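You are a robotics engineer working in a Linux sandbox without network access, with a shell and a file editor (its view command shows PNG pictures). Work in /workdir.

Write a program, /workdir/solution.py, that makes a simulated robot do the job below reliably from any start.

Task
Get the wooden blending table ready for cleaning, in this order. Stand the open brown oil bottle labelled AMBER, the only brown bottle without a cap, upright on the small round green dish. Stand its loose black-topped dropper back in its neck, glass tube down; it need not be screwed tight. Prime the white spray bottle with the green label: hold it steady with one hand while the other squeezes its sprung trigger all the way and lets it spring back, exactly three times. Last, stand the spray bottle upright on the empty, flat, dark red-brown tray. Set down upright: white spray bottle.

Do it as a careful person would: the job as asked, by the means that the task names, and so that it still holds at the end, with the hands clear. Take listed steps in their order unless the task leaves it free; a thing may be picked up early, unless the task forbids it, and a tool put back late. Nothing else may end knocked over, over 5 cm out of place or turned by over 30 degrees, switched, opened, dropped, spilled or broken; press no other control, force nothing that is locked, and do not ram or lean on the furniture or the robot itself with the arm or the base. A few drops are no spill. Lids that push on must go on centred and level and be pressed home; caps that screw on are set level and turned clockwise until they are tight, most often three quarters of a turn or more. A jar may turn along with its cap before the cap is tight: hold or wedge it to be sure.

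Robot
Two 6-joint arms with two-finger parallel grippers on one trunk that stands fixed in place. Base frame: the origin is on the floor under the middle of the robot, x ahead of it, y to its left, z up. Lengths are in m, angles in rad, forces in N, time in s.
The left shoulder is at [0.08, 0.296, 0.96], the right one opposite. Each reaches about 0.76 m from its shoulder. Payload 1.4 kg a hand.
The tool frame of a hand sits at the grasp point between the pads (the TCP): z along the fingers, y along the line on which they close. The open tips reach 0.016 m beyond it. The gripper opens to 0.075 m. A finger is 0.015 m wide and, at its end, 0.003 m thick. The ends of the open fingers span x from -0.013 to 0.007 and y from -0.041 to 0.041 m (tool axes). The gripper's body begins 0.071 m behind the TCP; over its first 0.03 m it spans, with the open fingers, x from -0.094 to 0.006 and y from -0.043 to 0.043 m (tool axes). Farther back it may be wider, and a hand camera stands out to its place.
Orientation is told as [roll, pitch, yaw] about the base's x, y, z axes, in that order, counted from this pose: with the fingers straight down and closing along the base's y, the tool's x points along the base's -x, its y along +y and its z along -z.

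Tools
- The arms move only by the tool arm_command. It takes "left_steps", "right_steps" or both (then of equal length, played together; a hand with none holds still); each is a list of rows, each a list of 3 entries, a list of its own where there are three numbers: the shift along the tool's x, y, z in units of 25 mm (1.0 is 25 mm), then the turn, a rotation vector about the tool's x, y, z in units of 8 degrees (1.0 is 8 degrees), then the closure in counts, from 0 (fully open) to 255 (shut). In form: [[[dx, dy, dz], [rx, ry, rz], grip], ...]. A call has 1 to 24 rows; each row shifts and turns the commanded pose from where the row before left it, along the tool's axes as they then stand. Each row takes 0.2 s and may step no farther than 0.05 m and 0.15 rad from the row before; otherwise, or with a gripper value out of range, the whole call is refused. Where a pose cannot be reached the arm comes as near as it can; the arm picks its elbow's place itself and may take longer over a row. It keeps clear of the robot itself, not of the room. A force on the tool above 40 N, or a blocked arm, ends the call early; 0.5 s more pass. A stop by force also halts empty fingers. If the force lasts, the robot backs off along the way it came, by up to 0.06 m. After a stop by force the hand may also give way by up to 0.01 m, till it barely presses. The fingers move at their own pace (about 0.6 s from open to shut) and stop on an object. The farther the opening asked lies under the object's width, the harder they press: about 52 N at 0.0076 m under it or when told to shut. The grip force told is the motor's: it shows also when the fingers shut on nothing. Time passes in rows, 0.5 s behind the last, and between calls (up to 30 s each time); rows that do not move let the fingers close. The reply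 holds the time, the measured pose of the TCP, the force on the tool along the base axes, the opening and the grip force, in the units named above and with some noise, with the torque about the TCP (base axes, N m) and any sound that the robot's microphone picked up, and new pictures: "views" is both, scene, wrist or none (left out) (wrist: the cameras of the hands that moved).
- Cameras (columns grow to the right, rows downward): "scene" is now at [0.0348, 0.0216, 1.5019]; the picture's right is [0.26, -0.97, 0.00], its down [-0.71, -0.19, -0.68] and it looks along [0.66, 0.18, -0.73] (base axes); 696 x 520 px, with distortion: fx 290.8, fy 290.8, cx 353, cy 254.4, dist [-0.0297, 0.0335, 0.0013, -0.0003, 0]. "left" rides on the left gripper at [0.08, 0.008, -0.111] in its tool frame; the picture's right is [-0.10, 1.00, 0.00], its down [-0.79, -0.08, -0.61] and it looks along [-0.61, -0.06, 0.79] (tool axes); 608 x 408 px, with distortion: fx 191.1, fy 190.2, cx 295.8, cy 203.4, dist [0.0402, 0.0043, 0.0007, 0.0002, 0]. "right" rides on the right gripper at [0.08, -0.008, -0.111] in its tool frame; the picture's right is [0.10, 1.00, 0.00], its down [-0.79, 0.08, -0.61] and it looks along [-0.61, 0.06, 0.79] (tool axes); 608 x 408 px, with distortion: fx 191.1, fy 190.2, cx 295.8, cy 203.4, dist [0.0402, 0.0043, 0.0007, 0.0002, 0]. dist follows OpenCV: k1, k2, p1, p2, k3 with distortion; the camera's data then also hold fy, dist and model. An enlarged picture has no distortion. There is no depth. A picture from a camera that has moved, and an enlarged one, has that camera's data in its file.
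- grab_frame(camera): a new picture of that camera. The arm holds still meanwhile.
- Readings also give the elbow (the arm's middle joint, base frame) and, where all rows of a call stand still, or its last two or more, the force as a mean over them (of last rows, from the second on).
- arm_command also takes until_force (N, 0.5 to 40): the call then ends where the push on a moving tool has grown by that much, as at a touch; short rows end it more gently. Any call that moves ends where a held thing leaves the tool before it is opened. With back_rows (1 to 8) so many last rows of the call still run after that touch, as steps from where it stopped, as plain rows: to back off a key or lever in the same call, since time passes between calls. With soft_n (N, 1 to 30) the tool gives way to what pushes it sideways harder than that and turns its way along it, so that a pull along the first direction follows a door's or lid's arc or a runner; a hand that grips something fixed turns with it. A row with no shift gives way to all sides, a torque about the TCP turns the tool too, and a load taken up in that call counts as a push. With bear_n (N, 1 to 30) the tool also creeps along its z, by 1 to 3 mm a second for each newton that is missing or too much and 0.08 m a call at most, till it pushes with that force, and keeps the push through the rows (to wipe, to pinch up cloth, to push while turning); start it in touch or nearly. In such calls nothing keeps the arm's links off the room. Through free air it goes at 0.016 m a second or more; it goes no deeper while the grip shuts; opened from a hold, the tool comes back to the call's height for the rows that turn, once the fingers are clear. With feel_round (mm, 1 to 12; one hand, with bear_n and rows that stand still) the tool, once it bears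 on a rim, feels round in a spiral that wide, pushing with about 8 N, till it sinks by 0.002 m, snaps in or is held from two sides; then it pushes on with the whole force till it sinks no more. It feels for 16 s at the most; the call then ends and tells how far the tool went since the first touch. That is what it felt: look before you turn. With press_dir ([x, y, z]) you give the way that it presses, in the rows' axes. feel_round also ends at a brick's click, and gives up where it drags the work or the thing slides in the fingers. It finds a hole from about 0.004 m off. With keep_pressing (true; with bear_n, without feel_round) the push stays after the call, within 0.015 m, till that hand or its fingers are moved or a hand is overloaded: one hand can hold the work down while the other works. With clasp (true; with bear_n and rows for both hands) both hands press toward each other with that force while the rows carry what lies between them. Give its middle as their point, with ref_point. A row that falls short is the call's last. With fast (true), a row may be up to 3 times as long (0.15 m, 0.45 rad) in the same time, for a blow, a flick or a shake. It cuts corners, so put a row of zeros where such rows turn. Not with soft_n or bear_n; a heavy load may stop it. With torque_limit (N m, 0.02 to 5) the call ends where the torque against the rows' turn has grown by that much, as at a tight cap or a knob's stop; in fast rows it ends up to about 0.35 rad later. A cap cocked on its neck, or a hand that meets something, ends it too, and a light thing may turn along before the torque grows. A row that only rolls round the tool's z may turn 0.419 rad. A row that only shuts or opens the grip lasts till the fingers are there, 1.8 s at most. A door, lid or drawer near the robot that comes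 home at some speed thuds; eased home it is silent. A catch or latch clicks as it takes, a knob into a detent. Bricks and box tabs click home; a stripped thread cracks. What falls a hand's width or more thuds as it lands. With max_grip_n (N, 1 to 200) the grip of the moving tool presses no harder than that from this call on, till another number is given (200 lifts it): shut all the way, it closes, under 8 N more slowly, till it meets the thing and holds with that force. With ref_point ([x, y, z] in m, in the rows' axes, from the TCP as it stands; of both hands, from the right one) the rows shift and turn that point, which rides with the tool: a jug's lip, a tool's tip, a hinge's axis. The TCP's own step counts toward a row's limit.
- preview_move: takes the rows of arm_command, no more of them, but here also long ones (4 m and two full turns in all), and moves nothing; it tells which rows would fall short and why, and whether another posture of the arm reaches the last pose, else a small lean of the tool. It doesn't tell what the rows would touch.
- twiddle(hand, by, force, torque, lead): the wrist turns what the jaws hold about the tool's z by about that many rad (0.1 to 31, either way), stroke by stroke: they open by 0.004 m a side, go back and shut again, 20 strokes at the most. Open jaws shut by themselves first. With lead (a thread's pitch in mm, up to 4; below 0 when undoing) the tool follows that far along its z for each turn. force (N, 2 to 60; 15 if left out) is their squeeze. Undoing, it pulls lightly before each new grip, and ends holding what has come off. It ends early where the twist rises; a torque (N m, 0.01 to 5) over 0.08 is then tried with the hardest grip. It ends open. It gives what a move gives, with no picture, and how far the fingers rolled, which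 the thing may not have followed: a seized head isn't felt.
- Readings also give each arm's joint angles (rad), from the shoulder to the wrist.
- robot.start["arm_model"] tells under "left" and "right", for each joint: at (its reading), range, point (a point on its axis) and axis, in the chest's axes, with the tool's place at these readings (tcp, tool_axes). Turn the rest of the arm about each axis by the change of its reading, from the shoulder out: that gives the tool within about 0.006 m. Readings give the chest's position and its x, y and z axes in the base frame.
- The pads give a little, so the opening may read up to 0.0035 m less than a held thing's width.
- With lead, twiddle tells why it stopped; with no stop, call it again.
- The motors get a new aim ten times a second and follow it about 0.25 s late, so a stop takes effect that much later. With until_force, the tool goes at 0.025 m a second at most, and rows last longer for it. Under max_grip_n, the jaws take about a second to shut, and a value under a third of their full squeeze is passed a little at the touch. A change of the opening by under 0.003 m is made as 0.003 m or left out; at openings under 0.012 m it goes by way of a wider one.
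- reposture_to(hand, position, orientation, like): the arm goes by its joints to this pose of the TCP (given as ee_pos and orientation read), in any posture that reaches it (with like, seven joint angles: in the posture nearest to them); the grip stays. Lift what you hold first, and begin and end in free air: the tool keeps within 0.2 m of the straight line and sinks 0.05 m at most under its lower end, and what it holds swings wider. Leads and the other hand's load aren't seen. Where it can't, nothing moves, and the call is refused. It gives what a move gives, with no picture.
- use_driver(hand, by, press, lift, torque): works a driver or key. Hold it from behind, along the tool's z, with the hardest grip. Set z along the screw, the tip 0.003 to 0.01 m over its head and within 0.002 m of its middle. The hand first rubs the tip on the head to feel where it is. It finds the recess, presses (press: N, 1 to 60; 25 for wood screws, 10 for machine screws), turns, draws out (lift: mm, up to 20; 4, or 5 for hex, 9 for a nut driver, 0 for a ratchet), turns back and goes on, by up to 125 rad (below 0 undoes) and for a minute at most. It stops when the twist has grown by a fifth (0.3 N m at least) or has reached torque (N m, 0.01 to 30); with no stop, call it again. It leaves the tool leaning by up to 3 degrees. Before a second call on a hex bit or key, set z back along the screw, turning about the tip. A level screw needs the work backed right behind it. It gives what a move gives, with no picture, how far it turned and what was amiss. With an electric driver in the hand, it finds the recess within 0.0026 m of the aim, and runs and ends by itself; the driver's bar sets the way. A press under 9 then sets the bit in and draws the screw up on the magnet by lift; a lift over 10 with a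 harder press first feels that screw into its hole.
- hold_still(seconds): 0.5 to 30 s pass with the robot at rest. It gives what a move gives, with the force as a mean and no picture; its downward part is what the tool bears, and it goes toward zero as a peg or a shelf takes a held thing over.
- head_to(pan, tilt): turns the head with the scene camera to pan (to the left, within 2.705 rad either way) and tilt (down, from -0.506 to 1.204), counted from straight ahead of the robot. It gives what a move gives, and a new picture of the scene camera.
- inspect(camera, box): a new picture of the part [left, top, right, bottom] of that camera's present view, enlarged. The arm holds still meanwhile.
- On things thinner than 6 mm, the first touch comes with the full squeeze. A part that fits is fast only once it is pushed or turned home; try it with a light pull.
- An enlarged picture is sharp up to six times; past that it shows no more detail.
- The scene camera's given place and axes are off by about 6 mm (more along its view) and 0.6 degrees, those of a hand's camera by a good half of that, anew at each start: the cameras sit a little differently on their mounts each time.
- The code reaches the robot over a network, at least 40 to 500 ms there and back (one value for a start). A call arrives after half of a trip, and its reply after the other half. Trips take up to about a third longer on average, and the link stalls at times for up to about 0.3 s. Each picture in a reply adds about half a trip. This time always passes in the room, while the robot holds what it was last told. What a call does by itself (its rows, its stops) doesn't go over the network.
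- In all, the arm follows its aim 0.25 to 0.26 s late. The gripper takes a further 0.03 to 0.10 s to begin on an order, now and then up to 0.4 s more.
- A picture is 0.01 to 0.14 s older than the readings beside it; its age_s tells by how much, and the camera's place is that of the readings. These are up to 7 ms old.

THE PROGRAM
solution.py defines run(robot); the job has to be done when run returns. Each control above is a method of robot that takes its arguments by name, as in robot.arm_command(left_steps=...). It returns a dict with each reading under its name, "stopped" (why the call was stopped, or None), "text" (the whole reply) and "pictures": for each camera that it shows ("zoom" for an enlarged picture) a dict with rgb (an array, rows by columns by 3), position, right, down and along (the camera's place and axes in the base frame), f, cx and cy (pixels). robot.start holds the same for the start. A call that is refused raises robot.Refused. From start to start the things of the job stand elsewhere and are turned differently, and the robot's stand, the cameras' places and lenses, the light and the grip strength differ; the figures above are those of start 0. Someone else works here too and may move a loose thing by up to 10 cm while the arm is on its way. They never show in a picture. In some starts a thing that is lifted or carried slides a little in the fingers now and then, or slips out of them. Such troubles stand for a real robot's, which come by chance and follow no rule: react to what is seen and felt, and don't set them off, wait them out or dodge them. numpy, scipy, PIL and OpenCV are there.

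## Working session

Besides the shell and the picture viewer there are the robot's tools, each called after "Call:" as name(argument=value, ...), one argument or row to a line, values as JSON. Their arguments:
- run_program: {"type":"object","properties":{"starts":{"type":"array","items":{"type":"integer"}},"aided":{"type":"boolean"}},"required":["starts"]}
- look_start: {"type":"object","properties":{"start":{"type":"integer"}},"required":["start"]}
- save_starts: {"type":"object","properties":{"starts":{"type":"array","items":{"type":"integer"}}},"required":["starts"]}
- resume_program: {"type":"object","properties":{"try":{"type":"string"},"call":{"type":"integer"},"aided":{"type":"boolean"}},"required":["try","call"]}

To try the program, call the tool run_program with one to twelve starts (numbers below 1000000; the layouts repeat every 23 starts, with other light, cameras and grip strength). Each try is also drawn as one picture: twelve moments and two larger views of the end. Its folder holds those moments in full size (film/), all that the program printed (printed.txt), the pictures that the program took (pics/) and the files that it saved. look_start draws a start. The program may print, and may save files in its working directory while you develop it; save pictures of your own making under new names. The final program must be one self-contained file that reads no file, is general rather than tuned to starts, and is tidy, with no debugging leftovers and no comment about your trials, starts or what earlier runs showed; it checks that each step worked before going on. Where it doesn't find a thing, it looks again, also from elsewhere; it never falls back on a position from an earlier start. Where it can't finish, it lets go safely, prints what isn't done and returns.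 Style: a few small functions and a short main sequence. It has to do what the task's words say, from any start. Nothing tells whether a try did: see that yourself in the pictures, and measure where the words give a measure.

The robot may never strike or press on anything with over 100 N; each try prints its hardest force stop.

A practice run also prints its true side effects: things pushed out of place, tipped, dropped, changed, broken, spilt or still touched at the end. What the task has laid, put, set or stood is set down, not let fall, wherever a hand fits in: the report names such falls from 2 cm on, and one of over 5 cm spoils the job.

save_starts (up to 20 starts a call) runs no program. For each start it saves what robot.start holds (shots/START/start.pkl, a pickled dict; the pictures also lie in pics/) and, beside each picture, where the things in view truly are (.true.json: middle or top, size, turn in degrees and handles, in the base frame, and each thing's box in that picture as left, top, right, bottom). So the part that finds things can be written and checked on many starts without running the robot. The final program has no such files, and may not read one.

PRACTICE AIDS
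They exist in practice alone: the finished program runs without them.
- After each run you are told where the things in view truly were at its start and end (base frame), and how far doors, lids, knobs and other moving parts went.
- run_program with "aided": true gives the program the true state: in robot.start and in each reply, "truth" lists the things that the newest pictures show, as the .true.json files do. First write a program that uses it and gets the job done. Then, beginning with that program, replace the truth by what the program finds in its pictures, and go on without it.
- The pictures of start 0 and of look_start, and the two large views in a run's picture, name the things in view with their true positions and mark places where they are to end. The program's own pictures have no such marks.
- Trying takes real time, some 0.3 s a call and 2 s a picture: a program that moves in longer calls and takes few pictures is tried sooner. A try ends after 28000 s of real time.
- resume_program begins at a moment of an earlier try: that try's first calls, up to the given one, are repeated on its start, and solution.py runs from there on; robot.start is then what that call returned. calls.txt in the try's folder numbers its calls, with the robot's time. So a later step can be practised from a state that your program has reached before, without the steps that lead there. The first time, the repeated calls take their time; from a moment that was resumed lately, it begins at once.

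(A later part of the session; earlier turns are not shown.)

```bash
cd /workdir; wc -l src/*.py dev/*.py; cat src/10_head.py src/20_view.py src/30_shapes.py
```

```text
    81 src/10_head.py
    97 src/20_view.py
    48 src/30_shapes.py
   127 src/40_fit.py
    77 src/45_find.py
   112 src/50_arm.py
   173 src/60_plan.py
   102 src/65_bench.py
   140 src/70_moves.py
   957 dev/_lib.py
    23 dev/arm0.py
    44 dev/base.py
    19 dev/c2.py
    37 dev/calib.py
     9 dev/cm.py
     9 dev/col.py
    30 dev/data.py
    25 dev/e1.py
    25 dev/e2.py
    20 dev/e3.py
    84 dev/e4.py
    46 dev/e5.py
    14 dev/e6.py
    37 dev/e7.py
    40 dev/e8.py
    87 dev/hook.py
    23 dev/joints.py
    36 dev/manh.py
    16 dev/mont.py
    23 dev/prof.py
    27 dev/rect.py
    12 dev/redo.py
    16 dev/show.py
    13 dev/t1.py
    12 dev/t2.py
    31 dev/t3.py
    21 dev/t4.py
    19 dev/t5.py
     9 dev/v1.py
    11 dev/v2.py
  2732 total
"""Oil bottle onto the dish, dropper into its neck, spray bottle primed and stood on the tray."""
from collections import namedtuple

import cv2
import numpy as np
from scipy.optimize import least_squares
from scipy.spatial.transform import Rotation, Slerp

TABLE = 0.93
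UP = np.array([0.0, 0.0, 1.0])
DEG = np.pi / 180


class Setback(Exception):
    """A step did not go as planned."""


# ---------------------------------------------------------------- poses

Pose = namedtuple("Pose", "p R")
FINGERS_DOWN = np.diag([-1.0, 1.0, -1.0])
FINGERS_AHEAD = np.array([[0.0, 0.0, 1.0], [0.0, 1.0, 0.0], [-1.0, 0.0, 0.0]])


def rot(vector):
    return Rotation.from_rotvec(vector).as_matrix()


def rotvec(matrix):
    return Rotation.from_matrix(matrix).as_rotvec()


def unit(v):
    return v / np.linalg.norm(v, axis=-1, keepdims=True)


def level(heading):
    return np.array([np.cos(heading), np.sin(heading), 0.0])


def bearing(v):
    return np.arctan2(v[1], v[0])


def aim(heading, pitch):
    """Tool axes with the fingers pointing along heading, pitch below the horizontal."""
    return rot(UP * heading) @ rot([0, pitch, 0]) @ FINGERS_AHEAD


def shifted(pose, by):
    return Pose(pose.p + by, pose.R)


def within(frame, pose):
    """The pose as seen from frame."""
    return Pose((pose.p - frame.p) @ frame.R, frame.R.T @ pose.R)


def riding(frame, local):
    """The pose of what lies at local within frame."""
    return Pose(frame.p + frame.R @ local.p, frame.R @ local.R)


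def apart(a, b):
    """The distance of two poses as seen from above."""
    return np.linalg.norm((a.p - b.p)[:2])


def lean(pose):
    return np.arccos(pose.R[2, 2].clip(-1, 1))


def paced(way, step):
    """Poses along a way of poses, at most step apart, that start and end gently."""
    turns = Rotation.from_matrix([pose.R for pose in way])
    points = np.array([pose.p for pose in way])
    lengths = np.maximum(np.linalg.norm(np.diff(points, axis=0), axis=1), 0.3 * (turns[1:] * turns[:-1].inv()).magnitude())
    marks = np.r_[0, np.cumsum(lengths + 1e-9)]
    t = np.linspace(0, 1, int(np.ceil(1.5 * marks[-1] / step)) + 1)[1:]
    at = marks[-1] * (t * t * (3 - 2 * t)).clip(0, 1)
    return list(map(Pose, np.stack([np.interp(at, marks, x) for x in points.T], 1), Slerp(marks, turns)(at).as_matrix()))


# ---------------------------------------------------------------- pictures

class View:
    """A picture with its camera; turn and shift correct the camera's told pose."""

    def __init__(self, picture, turn=np.eye(3), shift=np.zeros(3)):
        self.rgb = picture["rgb"]
        self.size = np.array(self.rgb.shape[1::-1])
        self.position = picture["position"] + shift
        self.axes = np.array([picture[k] for k in ("right", "down", "along")]) @ turn.T
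        self.focal = np.array([picture["f"], picture.get("fy", picture["f"])])
        self.centre = np.array([picture["cx"], picture["cy"]])
        self.dist = np.array(picture.get("dist", np.zeros(5)), float)

    def pixels(self, points):
        local = (points - self.position) @ self.axes.T
        xy = local[..., :2] / np.maximum(local[..., 2:], 1e-3)
        r2 = np.minimum((xy * xy).sum(-1, keepdims=True), 5)
        k1, k2, p1, p2, _ = self.dist
        swirl = np.array([p2, p1])
        xy = xy * (1 + k1 * r2 + k2 * r2 * r2 + 2 * (xy @ swirl)[..., None]) + swirl * r2
        return self.centre + self.focal * xy

    def rays(self, pixels):
        xy = (np.reshape(pixels, (-1, 1, 2)) - self.centre) / self.focal
        xy = cv2.undistortPoints(xy, np.eye(3), self.dist).reshape(-1, 2)
        return unit(np.c_[xy, np.ones(len(xy))] @ self.axes)

    def shows(self, pixels):
        return ((pixels >= 0) & (pixels <= self.size - 1)).all(-1)


def sample(image, pixels):
    """The image's values at pixels (any shape by 2), interpolated."""
    flat = pixels.reshape(-1, 2).astype(np.float32)
    padded = np.resize(flat, (-(-len(flat) // 1024), 1024, 2))
    values = cv2.remap(image, padded, None, cv2.INTER_LINEAR, borderMode=cv2.BORDER_REPLICATE)
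    return values.reshape(-1, *image.shape[2:])[:len(flat)].reshape(pixels.shape[:-1] + image.shape[2:])


def ramp(values, zero, one):
    return np.clip((values - zero) / (one - zero), 0, 1)


def table_grid(step):
    x, y = np.meshgrid(np.arange(0.28, 0.86, step), np.arange(-0.56, 0.66, step), indexing="ij")
    return np.stack([x, y, np.full_like(x, TABLE)], -1)


def wood_colour(view):
    """The table top's colour in this view: the reference for brightness and colour cast."""
    pixels = view.pixels(table_grid(0.01))
    seen = sample(view.rgb, pixels[view.shows(pixels)]).astype(float).reshape(-1, 3)
    wood = seen[(seen[:, 2] < 0.7 * seen[:, 0]) & (seen[:, 1] > 0.55 * seen[:, 0]) & (seen[:, 0] > 90)]
    return np.median(wood, 0) if len(wood) > 30 else np.array([190.0, 135.0, 86.0])


def colour_maps(view, wood):
    """For each colour class, how well each pixel belongs to it (0 to 1)."""
    rgb = (cv2.GaussianBlur(view.rgb.astype(np.float32), (0, 0), 0.7) / wood * [1, 0.71, 0.45]).astype(np.float32)
    r, g, b = cv2.split(rgb + 0.02)
    green = ramp(g / r, 1.0, 1.12) * ramp(g, 0.12, 0.2) * ramp(b / g, 1.25, 1.1)
    maps = {
        "rgb": rgb,
        "dark": ramp(r, 0.55, 0.35) * (1 - green),
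        "black": ramp(r, 0.3, 0.17) * (1 - green),
        "green": green,
        "teal": ramp(g / r, 1.2, 1.6) * green,
        "pale": ramp(b / r, 0.62, 0.76) * ramp(r, 0.4, 0.55) * (1 - green),
        "label": ramp(b / r, 0.53, 0.64) * ramp(r, 0.28, 0.4) * (1 - green),
        "dim": ramp(g, 0.47, 0.35) * ramp(r, 0.12, 0.2) * ramp(g / r, 1.02, 0.92),
        "wood": ramp(b / r, 0.72, 0.6) * ramp(r, 0.4, 0.6),
    }
    maps["oil"] = np.maximum(maps["dark"], maps["pale"])
    return maps


def squaring(view, free):
    """The turn of the view that makes the room's straight edges upright and square."""
    grey = (255 * (cv2.cvtColor(view.rgb, cv2.COLOR_RGB2GRAY) / 255) ** 0.7).astype(np.uint8)
    ends = cv2.createLineSegmentDetector().detect(grey)[0].reshape(-1, 2, 2)
    length = np.linalg.norm(ends[:, 0] - ends[:, 1], axis=1)
    keep = (length > 12) & (sample(free, ends.mean(1)) > 0)
    a, b = view.rays(ends[keep, 0]), view.rays(ends[keep, 1])
    middle, normal, weight = unit(a + b), unit(np.cross(a, b)), np.sqrt(length[keep].clip(None, 80) / 20)

    def slants(x):
        return normal @ rot(x).T / np.sqrt((1 - (middle @ rot(x).T) ** 2).clip(0.05)) / DEG

    x = np.zeros(3)
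    for scale in (5, 3, 2, 1.3, 1, 0.7):
        nearest = np.arange(len(normal)), np.abs(slants(x)).argmin(1)
        trust = weight / (1 + (slants(x)[nearest] / scale) ** 2)
        x = least_squares(lambda x: np.r_[trust * slants(x)[nearest], x / (4 * DEG)], x).x
    return rot(x)


# ---------------------------------------------------------------- the things' shapes
# Convex parts as point clouds; the origin is the middle of the foot, x along the nozzle.

def rings(*levels, power=2):
    """Stacked rings from (half length, half width, height) in mm; a higher power squares them."""
    a = np.arange(0, 360, 7.5) * DEG
    c, s = (np.sign(f) * np.abs(f) ** (2 / power) for f in (np.cos(a), np.sin(a)))
    return np.vstack([np.c_[x * c, y * s, np.full_like(a, z)] for x, y, z in levels]) / 1000


def turned(*profile):
    return rings(*[(r, r, z) for r, z in profile])


def slab(half, *corners):
    """A plate of the given half thickness with (x, z) corners, in mm."""
    return np.array([(x, y, z) for x, z in corners for y in (-half, half)]) / 1000


SHAPES = {
    "bottle": [("label", turned((22.9, 14.1), (22.9, 54.4))),
               ("dark", turned((20.2, 0), (22.1, 2.5), (22.1, 14.1))),
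               ("dark", turned((22.1, 54.4), (22.1, 62), (21.4, 67), (18.4, 72), (13.5, 76), (9.5, 78.5))),
               ("dark", turned((8.9, 78), (8.9, 93)))],
    "dropper": [("black", turned((13.15, 62.4), (13.15, 80.3), (11.6, 82.8))),
                ("black", turned((6.7, 82.8), (6.7, 95))),
                ("black", turned((6.7, 94), (7.5, 101.6), (6.2, 107.4), (2.5, 109.8)))],
    "dish": [("green", turned((39, 8.5), (39, 10)))],
    "tray": [("dim", rings((75, 55, 2), (75, 55, 11), power=16))],
    "spray": [("pale", rings((47, 25, 0), (51, 29, 6), (51, 29, 100), (47, 27.5, 120), (37, 23.5, 140), power=2.8)),
              ("pale", rings((37, 23.5, 140), (24, 18, 160), (17, 15, 172), power=2.3)),
              ("pale", turned((15, 172), (13.5, 182), (13.5, 208))),
              ("pale", slab(11, (-40, 231), (-35, 226), (43, 248), (44, 268), (-22, 269), (-31, 261))),
              ("teal", turned((16, 208), (16, 227))),
              ("teal", slab(5, (30, 245), (38, 246), (44, 222), (37.5, 222))),
              ("teal", slab(5, (37.5, 222), (44, 222), (43, 201), (37, 201))),
              ("teal", slab(7, (45, 252), (60, 252), (60, 267), (45, 267)))],
}


def place(pose, local):
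    return pose.p + local @ pose.R.T


def standing(p, yaw=0.0):
    return Pose(np.array([p[0], p[1], TABLE]), rot(UP * yaw))
```

```bash
cd /workdir; cat src/40_fit.py src/45_find.py src/50_arm.py
```

```text
# ---------------------------------------------------------------- fitting outlines

def uncovered(view, covers):
    """The mask of the pixels that these convex clouds leave free."""
    free = np.ones(view.rgb.shape[:2], np.uint8)
    for cloud in covers:
        cv2.fillConvexPoly(free, cv2.convexHull(view.pixels(cloud).astype(np.int32)), 0)
    return free


class Sight:
    """A view with its colour maps and the mask of its free pixels."""

    def __init__(self, view, wood, covers=()):
        self.view, self.maps, self.free = view, colour_maps(view, wood), uncovered(view, covers)

    def shows(self, pixels):
        return self.view.shows(pixels) & (sample(self.free, pixels) > 0)


def outline(view, shape, pose, count=50):
    """For each part: its colour, and the local points, pixels and outward normals of its visible outline."""
    hulls, toward = [], ((view.position - pose.p) @ pose.R) * [1, 1, 0]
    for colour, cloud in shape:
        pixels = view.pixels(place(pose, cloud)).astype(np.float32)
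        order = cv2.convexHull(pixels, returnPoints=False)[:, 0]
        hulls.append((colour, cloud[order], pixels[order], cloud.mean(0)))
    spacing = sum(cv2.arcLength(h[2], True) for h in hulls) / (count * (1 + len(hulls)))
    parts = []
    for colour, corners, hull, _ in hulls:
        sides = np.roll(hull, -1, 0) - hull
        lengths = np.r_[0, np.cumsum(np.linalg.norm(sides, axis=1))]
        at = np.interp(np.arange(0, lengths[-1], spacing), lengths, np.arange(len(lengths)))
        k, share = at.astype(int), (at % 1)[:, None]
        local = corners[k] + share * (np.roll(corners, -1, 0) - corners)[k]
        pixels, normals = view.pixels(place(pose, local)), unit(sides[k][:, ::-1] * [1, -1])
        keep = np.ones(len(k), bool)
        for other_colour, _, other, middle in hulls:
            if other is not hull:
                beside = np.array([cv2.pointPolygonTest(other, q, False) < 0 for q in pixels + 2 * normals])
                keep &= beside | (((local - middle) @ toward > 0) & (other_colour != colour))
        if keep.any():
            parts.append((colour, local[keep], pixels[keep], normals[keep]))
    return parts


def slide(sight, shape, pose, reach):
    """Score and pose where the outline, slid across the picture by up to reach, best parts colour from ground."""
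    view = sight.view
    metres = (place(pose, shape[0][1].mean(0)) - view.position) @ view.axes[2] / view.focal[0]
    steps = np.linspace(-reach, reach, 21) / metres
    shifts = np.stack(np.meshgrid(steps, steps), -1).reshape(-1, 1, 2)
    gap, contrasts, shown = max(2.0, steps[1] - steps[0]), [], []
    for colour, _, pixels, normals in outline(view, shape, pose, 25):
        at = pixels + shifts
        contrasts.append(sample(sight.maps[colour], at - gap * normals) - sample(sight.maps[colour], at + gap * normals))
        shown.append(sight.shows(at))
    shown = np.hstack(shown)
    score = (np.hstack(contrasts) * shown).mean(1) / shown.mean(1).clip(0.4)
    return score.max(), shifted(pose, shifts[score.argmax(), 0] @ view.axes[:2] * metres)


def edges(sight, shape, pose, width):
    """Outline points, the pixels of the nearby edges, the normals, and how sure each edge is."""
    offsets = np.arange(-np.ceil(2.5 * width) - 3, np.ceil(2.5 * width) + 4)
    found = []
    for colour, local, pixels, normals in outline(sight.view, shape, pose):
        line = pixels[:, None] + offsets[:, None] * normals[:, None]
        rgb, member = sample(sight.maps["rgb"], line), sample(sight.maps[colour], line)
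        change = np.linalg.norm(rgb[:, 4:-2] - rgb[:, 2:-4], axis=2)
        own = member[:, :-6] * (1 - 0.7 * member[:, 6:]) * np.exp(-0.5 * (offsets[3:-3] / width) ** 2)
        weight = change ** 2 * own + 1e-9
        hit = pixels + normals * (weight @ offsets[3:-3] / weight.sum(1))[:, None]
        sure = (np.minimum(change / 0.1, 1) * own).max(1)
        seen = sight.shows(line[:, 1:-1]).all(1)
        found.append((local[seen], hit[seen], normals[seen], sure[seen]))
    return [np.concatenate(column) for column in zip(*found)]


def tube_line(sight, pose, reach):
    """Like edges, for the middle of the dropper's faint glass tube: a ridge 6 mm wide that runs its whole length."""
    view, cell, half = sight.view, 0.00025, 11
    local = np.outer(np.linspace(0.009, 0.044, 36), UP)
    pixels = view.pixels(place(pose, local))
    normal = unit(pixels[-1] - pixels[0])[::-1] * [1, -1]
    across = normal * (cell * view.focal[0] / ((place(pose, local) - view.position) @ view.axes[2]))[:, None]
    shifts, slants = np.arange(-int(reach / cell), int(reach / cell) + 1), np.arange(-12, 13)
    wide = shifts[-1] + slants[-1] + half + 2
    line = pixels[:, None] + np.arange(-wide, wide + 1)[:, None] * across[:, None]
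    strip = cv2.GaussianBlur(np.log(sample(sight.maps["rgb"], line) + 0.05), (0, 0), 1.2, sigmaY=2)
    steps = (strip[:, 4:] - strip[:, :-4]) * sight.shows(line)[:, 2:-2, None]
    ridge = -(steps[:, :-2 * half] * steps[:, 2 * half:]).sum(2)
    ridge = np.sign(ridge) * np.tanh(np.sqrt(np.abs(ridge)) / 0.15)
    ways = shifts[:, None, None] + slants[:, None] * np.linspace(-1, 1, len(local))
    scores = ridge[np.arange(len(local)), np.rint(ways).astype(int) + wide - half - 2].mean(2) - 0.001 * slants ** 2
    way = ways[np.unravel_index(scores.argmax(), scores.shape)]
    sure = ramp(scores.max(), 0.15, 0.3) * sight.shows(pixels)
    return local, pixels + way[:, None] * across, np.tile(normal, (len(local), 1)), sure


def fit(sights, shape, guess, spread, start=None, lines=()):
    """The pose that lays the outline on the pictures' edges, and the share of the outline that is confirmed.

    spread: how far the guess may be off, along x, y, z (m) and about them (rad). lines: more edges, with their sights.
    """
    middle, start = shape[0][1].mean(0), start or guess

    def pose_of(x):
        R = rot(x[3:]) @ guess.R
        return Pose(place(guess, middle) + x[:3] - R @ middle, R)

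    def misses(x):
        pose = pose_of(x)
        off = [sure * ((sight.view.pixels(place(pose, local)) - hit) * normals).sum(1) / 4
               for sight, (local, hit, normals, sure) in found + list(lines)]
        return np.hstack(off + [x / spread])

    x = np.r_[place(start, middle) - place(guess, middle), rotvec(start.R @ guess.R.T)]
    for width in (8, 6, 4, 3, 2, 2):
        found = [(sight, edges(sight, shape, pose_of(x), width)) for sight in sights]
        sureness = np.hstack([edge[3] for _, edge in found])
        if sureness.sum() < 12:
            return guess, 0.0
        x = least_squares(misses, x, x_scale=np.r_[[0.001] * 3, [0.01] * 3], max_nfev=6).x
    return pose_of(x), float(np.mean(sureness > 0.5))


# ---------------------------------------------------------------- finding things

def lattice(toward, across, heights):
    return np.stack(np.meshgrid(toward, across, heights), -1).reshape(-1, 3) / 1000


def arc(radii, height, half=180):
    a = np.linspace(-half, half, 12) * DEG
    return np.array([(r * np.cos(t), r * np.sin(t), height) for r in radii for t in a]) / 1000


# Colour, whether it is wanted, and points (toward the camera, across, up) where that is tested.
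PROBES = {
    "bottle": [("dark", True, lattice(0, [-10, 0, 10], [68, 76])), ("dark", True, lattice(20, [-7, 0, 7], 5)),
               ("oil", True, lattice(0, [-14, 0, 14], [20, 35, 50])), ("oil", False, arc([33], 0, 80)),
               ("oil", False, lattice(0, [-30, 30, 0], [15, 45, 115]))],
    "dropper": [("black", True, lattice(0, [-6, 0, 6], [68, 74, 80])), ("black", True, lattice(0, 0, [92, 100])),
                ("oil", False, lattice(0, [-20, 20], [62, 72, 82])), ("oil", False, lattice(12, [-8, 0, 8], [40, 52]))],
    "dish": [("green", True, arc([15, 30], 8)), ("green", False, arc([48], 8))],
    "tray": [("dim", True, arc([25, 48], 4)), ("dim", False, arc([100], 4))],
    "spray": [("pale", True, lattice(0, [-15, 0, 15], [105, 130, 150])), ("pale", True, lattice(0, 0, [180, 195, 260])),
              ("pale", True, lattice(22, [-8, 8], 3)), ("pale", False, lattice(0, [-28, 28], [185, 195])),
              ("pale", False, arc([60], 0, 70))],
}
YAWS = {"spray": np.arange(0, 360, 15) * DEG, "tray": np.arange(0, 180, 10) * DEG}


def candidates(sight, kind, most=5):
    """The places on the table where the colours best suit a standing thing of this kind."""
    spots = table_grid(0.004).reshape(-1, 3)
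    score = np.ones(len(spots))
    for colour, wanted, points in PROBES[kind]:
        toward = unit((sight.view.position - spots) * [1, 1, 0])
        frames = np.stack([toward, np.cross(UP, toward), np.broadcast_to(UP, toward.shape)], 1)
        pixels = sight.view.pixels(spots[:, None] + points @ frames)
        values = sample(sight.maps[colour], pixels)
        score *= ((values if wanted else 1 - values) * sight.view.shows(pixels)).mean(1)
        spots, score = spots[score > 0.12], score[score > 0.12]
        if not len(spots):
            return []
    best = []
    for spot in spots[np.argsort(-score)]:
        if len(best) < most and all(np.linalg.norm(spot - other) > 0.045 for other in best):
            best.append(spot)
    return best


def capped(sight, pose):
    """Whether this bottle wears a black cap where an open one shows its brown neck."""
    frame = Pose(pose.p, rot(UP * bearing(sight.view.position - pose.p)))
    neck, shoulder = (np.median(sample(sight.maps["rgb"][..., 0], sight.view.pixels(place(frame, points))))
                      for points in (lattice(8, range(-5, 6), range(85, 92)), lattice(19, range(-9, 10), range(62, 73))))
    return neck < 0.6 * shoulder


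def front_edge(sight):
    """How far ahead the table top begins."""
    grid = table_grid(0.005)[:50, 50:170]
    off = np.median(sample(sight.maps["dim"], sight.view.pixels(grid)), 1) > 0.5
    return grid[np.flatnonzero(off).max() if off.any() else 0, 0, 0]


def clutter(sight, edge, known):
    """Blocks round the dark, tall things that stand on the table besides the known ones."""
    grid = table_grid(0.008)

    def share(colour, heights):
        return np.mean([sample(sight.maps[colour], sight.view.pixels(grid + h * UP)) for h in heights], 0)

    solid = (share("dark", [0.004, 0.07, 0.08, 0.1]) > 0.75) & (share("oil", [0.02, 0.04, 0.055]) > 0.75)
    solid &= sight.view.shows(sight.view.pixels(grid)) & (grid[..., 0] > edge + 0.12)
    for kind, pose in known.items():
        solid &= np.linalg.norm((grid - pose.p)[..., :2], axis=2) > (0.1 if kind == "tray" else 0.055)
    fronts = [strip[marks] for strip, marks in zip(np.array_split(grid, 50, 1), np.array_split(solid, 50, 1))]
    return [(cells[0, 0] + 0.15, cells[:, 1].mean(), 0, 0.15, 0.012, 0.005, TABLE, TABLE + 0.13) for cells in fronts if len(cells) > 3]


# ---------------------------------------------------------------- the arms
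# A stance is a level-handed pose of the TCP: x, y, z, heading, pitch.

OPEN = 0.075
PIVOT = np.array([0, 0, 0.22])  # from where a hand's unread tilt begins to its TCP
FINGER = np.array([(6, 0, 16), (-9, 0, 16), (-13, 0, 0), (-24, 0, -20), (-46, 0, -43), (-69, 0, -58), (-94, 0, -68),
                   (6, 0, -68), (6, 3, 16), (6, 9, -20), (6, 20, -68), (-46, 20, -68), (-94, 14, -68)]) / 1000
PALM = lattice([-94, -44, 6], [-43, 0, 43], [-71, -98])
WRIST = np.array([(-44, 0, -115, 30), (-44, 0, -160, 38), (-90, 0, -166, 36), (82, 0, -119, 17), (45, 0, -120, 8),
                  (12, 0, -121, 8)]) / 1000


def hand_parts(opening):
    return [(FINGER + [0, opening / 2, 0]) * [1, side, 1] for side in (1, -1)] + [PALM]


def hand_balls(opening=OPEN):
    """The hand as balls (x, y, z, radius) in the tool frame."""
    points = np.vstack(hand_parts(opening))
    return np.vstack([np.c_[points, np.full(len(points), 0.004)], WRIST])


def pose_at(stance):
    stance = np.asarray(stance)
    return Pose(stance[..., :3], rot(stance[..., 3:4] * UP) @ rot(stance[..., 4:5] * [0, 1, 0]) @ FINGERS_AHEAD)


def stance_of(pose):
    heading = bearing(np.cross(pose.R[:, 1], UP))
    return np.r_[pose.p, heading, np.arctan2(-pose.R[2, 2], pose.R[:, 2] @ level(heading))]


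def linkage(base, poses):
    """For many poses: whether the arm reaches them, its strain, and balls along its links."""
    x, y, z = np.moveaxis(poses.R, -1, 0)
    wrist = poses.p - 0.1663 * z - 0.044 * x - base
    out = unit(wrist * [1, 1, 0])
    side = np.cross(UP, out)
    bend, pitch = np.arcsin((z * side).sum(1).clip(-1, 1)), np.arctan2(-z[:, 2], (z * out).sum(1))
    roll, radius = np.arctan2((x * side).sum(1), (y * side).sum(1)), (wrist * out).sum(1)
    far, high = radius - 0.02 - 0.074 * np.cos(pitch), wrist[:, 2] + 0.074 * np.sin(pitch)
    span = np.hypot(far, high)
    upper = np.arctan2(high, far) + np.arccos(((0.264 ** 2 + span ** 2 - 0.2522 ** 2) / (0.528 * span)).clip(-1, 1))
    elbow_far, elbow_high = 0.264 * np.cos(upper), 0.264 * np.sin(upper)
    flex = pitch + np.arctan2(high - elbow_high, far - elbow_far) - 0.24
    reached = ((span < 0.508) & (span > 0.17) & (radius > 0.07) & (out[:, 0] > 0.1) & (upper < 2.7)
               & (np.abs(flex) < 1.42) & (np.abs(bend) < 1.2) & (np.abs(roll) < 1.95))
    elbow, joint = (base + (0.02 + f)[:, None] * out + h[:, None] * UP for f, h in ((elbow_far, elbow_high), (far, high)))
    links = [elbow + t * (joint - elbow) for t in np.linspace(0, 1, 5)] + [(elbow + base) / 2]
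    balls = np.dstack([np.stack(links, 1), np.full((len(span), len(links)), 0.05)])
    return reached, bend ** 2 + 0.5 * ramp(span, 0.47, 0.51), balls


class Arm:
    """One arm. Its pose is the reading, corrected by what the cameras last showed."""

    def __init__(self, robot, side):
        self.robot, self.side = robot, side
        outward = 1 if side == "left" else -1
        self.base = np.array([0.06, 0.3 * outward, 0.96])
        self.home = np.r_[self.base + 0.2 * level(30 * DEG * outward) + 0.19 * UP, 30 * DEG * outward, 40 * DEG]
        self.reply, self.grip = robot.start, 0
        self.turn, self.shift = np.eye(3), np.zeros(3)
        self.axes = self.reading.R

    @property
    def reading(self):
        turn = Rotation.from_euler("xyz", self.reply[self.side + "_orientation"]).as_matrix()
        return Pose(np.array(self.reply[self.side + "_ee_pos"]), turn @ FINGERS_DOWN)

    @property
    def pose(self):
        p, R = self.reading
        return Pose(p + self.shift + R @ (self.turn @ PIVOT - PIVOT), R @ self.turn)

    @property
    def width(self):
        return self.reply[self.side + "_width"]

    @property
    def balls(self):
        """The hand and the links as balls, where they are now."""
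        own, pose = hand_balls(self.width), self.pose
        return np.vstack([np.c_[place(pose, own[:, :3]), own[:, 3]], linkage(self.base, Pose(pose.p[None], pose.R[None]))[2][0]])

    def send(self, rows, **options):
        self.reply = self.robot.arm_command(**{self.side + "_steps": rows}, **options)
        if self.reply["stopped"]:
            self.axes = self.reading.R
            raise Setback(f"the {self.side} arm was stopped: {self.reply['stopped']}")

    def follow(self, way, step):
        rows, last = [], self.pose
        for pose in paced([last] + way, step):
            shift, turn = pose.p - last.p, pose.R @ last.R.T
            rows.append([(shift @ self.axes / 0.025).tolist(), (rotvec(turn) @ self.axes / (8 * DEG)).tolist(), self.grip])
            self.axes, last = turn @ self.axes, pose
        for first in range(0, len(rows), 24):
            self.send(rows[first:first + 24])

    def move(self, goal, step=0.015, near=None):
        """Go straight to goal; with near, correct till the hand has come to rest that near it."""
        self.follow([goal], step)
        for _ in range(4 if near else 0):
            if np.linalg.norm(goal.p - self.pose.p) > near:
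                self.follow([goal], step)

    def jaws(self, opening, force=30):
        self.grip = int(round(255 * (1 - opening / OPEN)))
        self.send([[[0, 0, 0], [0, 0, 0], self.grip]], max_grip_n=force)
```

```bash
cd /workdir; cat src/60_plan.py src/65_bench.py
```

```text
# ---------------------------------------------------------------- planning
# An obstacle is an upright rounded block: x, y, yaw, half length, half width, rounding, bottom, top.

BLOCKS = {  # ahead of the middle, half length, half width, rounding, bottom, top
    "bottle": [(0, 0, 0, 0.022, 0, 0.093)],
    "dropper": [(0, 0, 0, 0.018, 0, 0.112)],
    "dish": [(0, 0, 0, 0.03, -0.1, -0.005)],
    "tray": [(0, 0.065, 0.045, 0, -0.1, -0.005)],
    "spray": [(0, 0.022, 0, 0.03, 0, 0.14), (0, 0, 0, 0.026, 0.14, 0.2), (0.01, 0.038, 0, 0.014, 0.2, 0.27)],
}
LOADS = {  # the carried thing as balls
    "bottle": np.array([(0, 0, z, 22) for z in (25, 65)]) / 1000,
    "dropper": np.array([(0, 0, z, 8) for z in (8, 35, 70)]) / 1000,
    "spray": np.array([(x, 0, z, 30) for x in (-22, 22) for z in (32, 70, 110)] + [(x, 0, 245, 25) for x in (-20, 38)]) / 1000,
}

# height on the thing, distance short of its axis, pitch, heading from the thing's x, jaw opening, width when
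# held, force, stand-off behind and above, how much the planner dislikes it, and offset along the thing's x.
Grasp = namedtuple("Grasp", "height short pitch heading opening width force back up cost ahead", defaults=[0])
AROUND = np.arange(0, 360, 10) * DEG
BODY = [Grasp(0.065, 0.012, 20 * DEG, h, OPEN, 0.058, 30, 0.085, 0.025, 0) for h in (0, np.pi)]
GRASPS = {
    "bottle": [Grasp(0.056, 0, p * DEG, h, OPEN, 0.043, 20, 0.075, 0.05, (35 - p) / 50)
               for p in (20, 25, 30, 35) for h in AROUND],
    "dropper": [Grasp(0.076, 0, p * DEG, h, OPEN, 0.027, 20, 0.05, 0.08, (45 - p) / 50)
                for p in (25, 30, 35, 40, 45) for h in AROUND],
    "spray": BODY + [Grasp(0.188, 0.004, 0, h * DEG, 0.056, 0.027, 30, 0.085, 0, 0.3 + (abs(h) > 80))
                     for h in range(-90, 91, 15)],
}
LIFT = {"bottle": 0.024, "dropper": 0.112, "spray": 0.026}
PINCHES = [Grasp(0.204, 0.003, 10 * DEG, h, OPEN, 0.05, 60, 0.07, 0, 0, 0.013) for h in (-np.pi / 2, np.pi / 2)]
TIGHT, ROOMY = 0.014, 0.04
Carry = namedtuple("Carry", "arm kind grasp goal")


def yaw_of(pose):
    return bearing(pose.R[:, 0])


def blocks_of(kind, pose):
    yaw = yaw_of(pose)
    return [(*(pose.p + ahead * level(yaw))[:2], yaw, *size, pose.p[2] + low, pose.p[2] + high)
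            for ahead, *size, low, high in BLOCKS[kind]]


def gaps(balls, blocks):
    """The distance from each ball to the nearest block."""
    x, y, z, radius = np.moveaxis(balls, -1, 0)
    least = np.ones_like(x)
    for bx, by, yaw, long, wide, rounding, low, high in blocks:
        c, s = np.cos(yaw), np.sin(yaw)
        along, across = np.abs((x - bx) * c + (y - by) * s) - long, np.abs((y - by) * c - (x - bx) * s) - wide
        beside, above = np.hypot(along.clip(0), across.clip(0)) - rounding, np.maximum(low - z, z - high)
        least = np.minimum(least, np.hypot(beside.clip(0), above.clip(0)) + np.maximum(beside, above).clip(None, 0))
    return least - radius


def room(arm, stances, blocks, load=None):
    """For each stance, the clearance of arm and load (-1 out of reach) and the arm's strain."""
    poses = pose_at(stances.reshape(-1, 5))
    reached, strain, links = linkage(arm.base, poses)
    own = hand_balls() if load is None else np.vstack([hand_balls(0.05), load])
    hand = np.dstack([poses.p[reached, None] + own[:, :3] @ poses.R[reached].transpose(0, 2, 1),
                      np.tile(own[:, 3], (reached.sum(), 1))])
    floor = (hand[..., 2] - hand[..., 3]).min(1) - TABLE + 0.02
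    clear = np.full(len(reached), -1.0)
    clear[reached] = np.minimum(gaps(np.hstack([hand, links[reached]]), blocks).min(1), floor)
    return clear.reshape(stances.shape[:-1]), strain.reshape(stances.shape[:-1])


def sweep(arm, a, b, shares):
    """Stances from a to b, swinging about the arm's base."""
    def polar(s):
        d = s[..., :2] - arm.base[:2]
        yaw = np.arctan2(d[..., 1], d[..., 0])
        bend = (s[..., 3] - yaw + np.pi) % (2 * np.pi) - np.pi
        return np.stack([yaw, np.hypot(d[..., 0], d[..., 1]), s[..., 2], bend, s[..., 4]], -1)[..., None, :]

    yaw, far, z, bend, pitch = np.moveaxis(polar(a) + shares[:, None] * (polar(b) - polar(a)), -1, 0)
    return np.stack([arm.base[0] + far * np.cos(yaw), arm.base[1] + far * np.sin(yaw), z, yaw + bend, pitch], -1)


def route(arm, a, b, blocks, load=None):
    """The clearance and the stances of a good way from a to b; a load stays level and at its height."""
    shares = np.linspace(0, 1, 14)
    middle = sweep(arm, a, b, np.array([0.5]))
    direct = room(arm, sweep(arm, a, b, np.linspace(0, 1, 28)), blocks, load)[0]
    if direct.min() >= min(ROOMY, direct[0] - 0.002, direct[-1] - 0.002) and direct.min() > 0:
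        return direct.min(), [a, b]
    scatter = [0.09, 0.09, 0.07, 0.35, 0.15] if load is None else [0.08, 0.08, 0, 0.3, 0]
    vias = np.vstack([middle, middle + np.random.default_rng(0).normal(size=(250, 5)) * scatter])
    ways = np.hstack([sweep(arm, a, vias, shares), sweep(arm, vias, b, shares)])
    clear = room(arm, ways, blocks, load)[0]
    length = np.linalg.norm(np.diff(ways[..., :3], axis=1), axis=2).sum(1)
    best = np.argmax(clear.min(1).clip(None, ROOMY) + clear.clip(None, ROOMY).mean(1) - 0.02 * length)
    return clear[best].min(), [a, vias[best], b]


def grasp_stance(grasp, pose):
    heading = yaw_of(pose) + grasp.heading
    return np.r_[place(pose, np.array([grasp.ahead, 0, grasp.height])) - grasp.short * level(heading), heading, grasp.pitch]


def stand_off(grasp, stance):
    """Where the hand waits and looks before it closes in, and where it goes after letting go."""
    heading = stance[..., 3:4]
    return stance + np.concatenate([-grasp.back * np.cos(heading), -grasp.back * np.sin(heading),
                                    0 * heading + grasp.up, 0 * heading, 0 * heading], -1)


def raised(stance, by):
    return stance + np.multiply.outer(by, [0, 0, 1, 0, 0])


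def load_of(kind, grasp):
    hand = pose_at(grasp_stance(grasp, standing([0, 0])))
    return np.c_[(LOADS[kind][:, :3] + TABLE * UP - hand.p) @ hand.R, LOADS[kind][:, 3]]


def merit(arm, grasp, stances, blocks, lifts=0.0):
    """How good it is to grasp or let go at each stance: roomy and unstrained; -inf where it can't be done."""
    off = stand_off(grasp, stances)
    clear, strain = room(arm, np.stack([stances, off, (stances + off) / 2, raised(stances, lifts)], -2), blocks)
    clear = clear.min(-1)
    return np.where(clear > TIGHT, 60 * clear.clip(None, ROOMY) - strain.max(-1), -np.inf)


def put_merits(arm, kind, grasp, goals, blocks):
    """How good each goal is for a thing held with this grasp."""
    feet, headings = np.array([g.p for g in goals]), np.array([yaw_of(g) for g in goals]) + grasp.heading
    ahead = np.c_[np.cos(headings), np.sin(headings), 0 * headings]
    puts = np.c_[feet + grasp.height * UP - grasp.short * ahead, headings, 0 * headings + grasp.pitch]
    merits = merit(arm, grasp, puts, blocks, LIFT[kind] + TABLE - feet[:, 2])
    if kind == "dropper":  # the head and the hand have to see the tube from different sides
        merits -= 4 * ramp(np.abs(np.cross(ahead, unit(feet * [1, 1, 0]))[:, 2]), 0.65, 0.2)
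    return merits


def hover(kind, grasp, pose):
    """The stance in which the thing is carried over this pose."""
    return raised(grasp_stance(grasp, pose), LIFT[kind] + TABLE - pose.p[2])


def plan_carry(arms, kind, pose, goals, costs, blocks, target):
    """The best arm, grasp and goal to carry a thing with, or None. target: the blocks of what it goes onto."""
    options, around = [], blocks + target
    for arm in arms:
        for grasp in GRASPS[kind]:
            pick = grasp_stance(grasp, pose)
            if np.cos(pick[3] - bearing(pick[:3] - arm.base)) > 0.2:
                first = merit(arm, grasp, pick, around, LIFT[kind]) - grasp.cost
                total = first + put_merits(arm, kind, grasp, goals, blocks) - costs if first > -np.inf else np.array([first])
                options += [(total[k], arm, grasp, goals[k]) for k in np.argsort(-total)[:3] if total[k] > -np.inf]
    for _, arm, grasp, goal in sorted(options, key=lambda option: -option[0])[:12]:
        ways = [(arm.home, stand_off(grasp, grasp_stance(grasp, pose)), around + blocks_of(kind, pose)),
                (hover(kind, grasp, pose), hover(kind, grasp, goal), blocks, load_of(kind, grasp)),
                (stand_off(grasp, grasp_stance(grasp, goal)), arm.home, around + blocks_of(kind, goal))]
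        if all(route(arm, *way)[0] > TIGHT for way in ways):
            return Carry(arm, kind, grasp, goal)
    return None


def priming_merits(arms, poses, blocks):
    """For each pose of the spray bottle, the merit of the best way to prime it, and that way."""
    def merits_of(arm, grasp):
        return merit(arm, grasp, np.array([grasp_stance(grasp, pose) for pose in poses]), blocks)

    ways = [(holder, hold, squeezer, pinch) for holder, squeezer in (arms, arms[::-1]) for hold in BODY for pinch in PINCHES
            if np.sin(hold.heading - pinch.heading) * squeezer.base[1] > 0]
    merits = [merits_of(*way[:2]) + merits_of(*way[2:]) for way in ways]
    return np.max(merits, 0), [ways[k] for k in np.argmax(merits, 0)]


# ---------------------------------------------------------------- cameras and what they have shown

BALL = turned((700, -700), (1000, 0), (700, 700))[::4]


class Camera:
    """The scene camera, or the camera of an arm, whose pose it corrects."""

    def __init__(self, robot, arms, arm=None):
        self.robot, self.arms, self.arm = robot, arms, arm
        self.name = arm.side if arm else "scene"
        self.woods = []

    def look(self, picture=None):
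        """Take a picture and square it with the room."""
        self.picture = picture or self.robot.grab_frame(camera=self.name)["pictures"][self.name]
        told = View(self.picture)
        self.woods.append(wood_colour(told))
        hands = [place(self.arm.reading, part) for part in hand_parts(self.arm.width)] if self.arm else []
        self.turn = squaring(told, uncovered(told, hands))
        if self.arm:
            self.arm.turn = self.arm.reading.R.T @ self.turn @ self.arm.reading.R
        return self.sight(self.picture)

    def view(self, picture):
        if not self.arm:
            return View(picture, self.turn)
        mount = picture["position"] - self.arm.reading.p
        return View(picture, self.turn, self.arm.pose.p + self.turn @ mount - picture["position"])

    def sight(self, picture):
        covers = [place(arm.pose, part) for arm in ([self.arm] if self.arm else self.arms) for part in hand_parts(arm.width)]
        if not self.arm:
            covers += [ball[:3] + ball[3] * BALL for arm in self.arms for ball in arm.balls if ball[3] > 0.01]
        return Sight(self.view(picture), np.median(self.woods, 0), covers)

    def zoom(self, points, margin):
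        """An enlarged sight of these points and a margin round them."""
        view = self.view(self.picture)
        pixels = view.pixels(np.vstack([points + margin * side * axis for axis in view.axes[:2] for side in (1, -1)]))
        low, high = pixels.min(0).clip(0, view.size), pixels.max(0).clip(0, view.size)
        half = max(((high - low) / view.size).max(), 1 / 6) * view.size / 2
        middle = ((low + high) / 2).clip(half, view.size - half)
        box = [int(v) for v in np.r_[middle - half, middle + half]]
        return self.sight(self.robot.inspect(camera=self.name, box=box)["pictures"]["zoom"])


def cloud_of(kind, pose):
    return place(pose, np.vstack([cloud for _, cloud in SHAPES[kind]]))


def spread_of(across, up, tilt=0.001, yaw=0.001):
    return np.array([across, across, up, tilt, tilt, yaw])


def locate(sight, kind, guess, reach, up=0.0003, yaws=(0,)):
    """Pose and quality of an upright thing near guess: within reach on the level, about up in height, at these turns."""
    shape, ray = SHAPES[kind], unit(cloud_of(kind, guess).mean(0) - sight.view.position)
    depths = np.linspace(-reach, reach, 7) if up > 0.001 else [0]
    starts = [slide(sight, shape, Pose(guess.p + d * ray, rot(UP * yaw) @ guess.R), reach) for yaw in yaws for d in depths]
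    found = []
    for _, start in sorted(starts, key=lambda s: -s[0])[:4]:
        spread = spread_of(reach, up, yaw=0.2 if kind in YAWS else 0.001)
        pose, quality = fit([sight], shape, Pose(guess.p, start.R), spread, start)
        found.append((pose, (quality + slide(sight, shape, pose, 0.002)[0]) / 2))
    return max(found, key=lambda f: f[1])


class Bench:
    """The robot and what it knows of the table."""

    def __init__(self, robot):
        self.robot = robot
        self.arms = [Arm(robot, side) for side in ("left", "right")]
        self.scene = Camera(robot, self.arms)
        self.cameras = {arm: Camera(robot, self.arms, arm) for arm in self.arms}
        self.things, self.clutter, self.edge = {}, [], 0.0

    def blocks(self, *without):
        return self.clutter + [b for kind, pose in self.things.items() if kind not in without for b in blocks_of(kind, pose)]

    def find(self, camera, sight, kind):
        """Where this camera shows the thing, or None."""
        last = [self.things[kind]] if kind in self.things else []
        for guess in last + [standing(spot) for spot in candidates(sight, kind)]:
            close = camera.zoom(cloud_of(kind, guess), 0.04)
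            pose, quality = locate(close, kind, guess, 0.035, yaws=YAWS.get(kind, [0]))
            if quality > 0.5 and not (kind == "bottle" and capped(close, pose)):
                return pose
        return None

    def survey(self, kinds):
        sight = self.scene.look(self.robot.head_to(pan=0.05, tilt=0.8)["pictures"]["scene"])
        self.edge = front_edge(sight)
        for kind in kinds:
            pose = self.find(self.scene, sight, kind)
            self.things.pop(kind, None)
            if pose:
                self.things[kind] = pose
        self.clutter = clutter(sight, self.edge, self.things)
```

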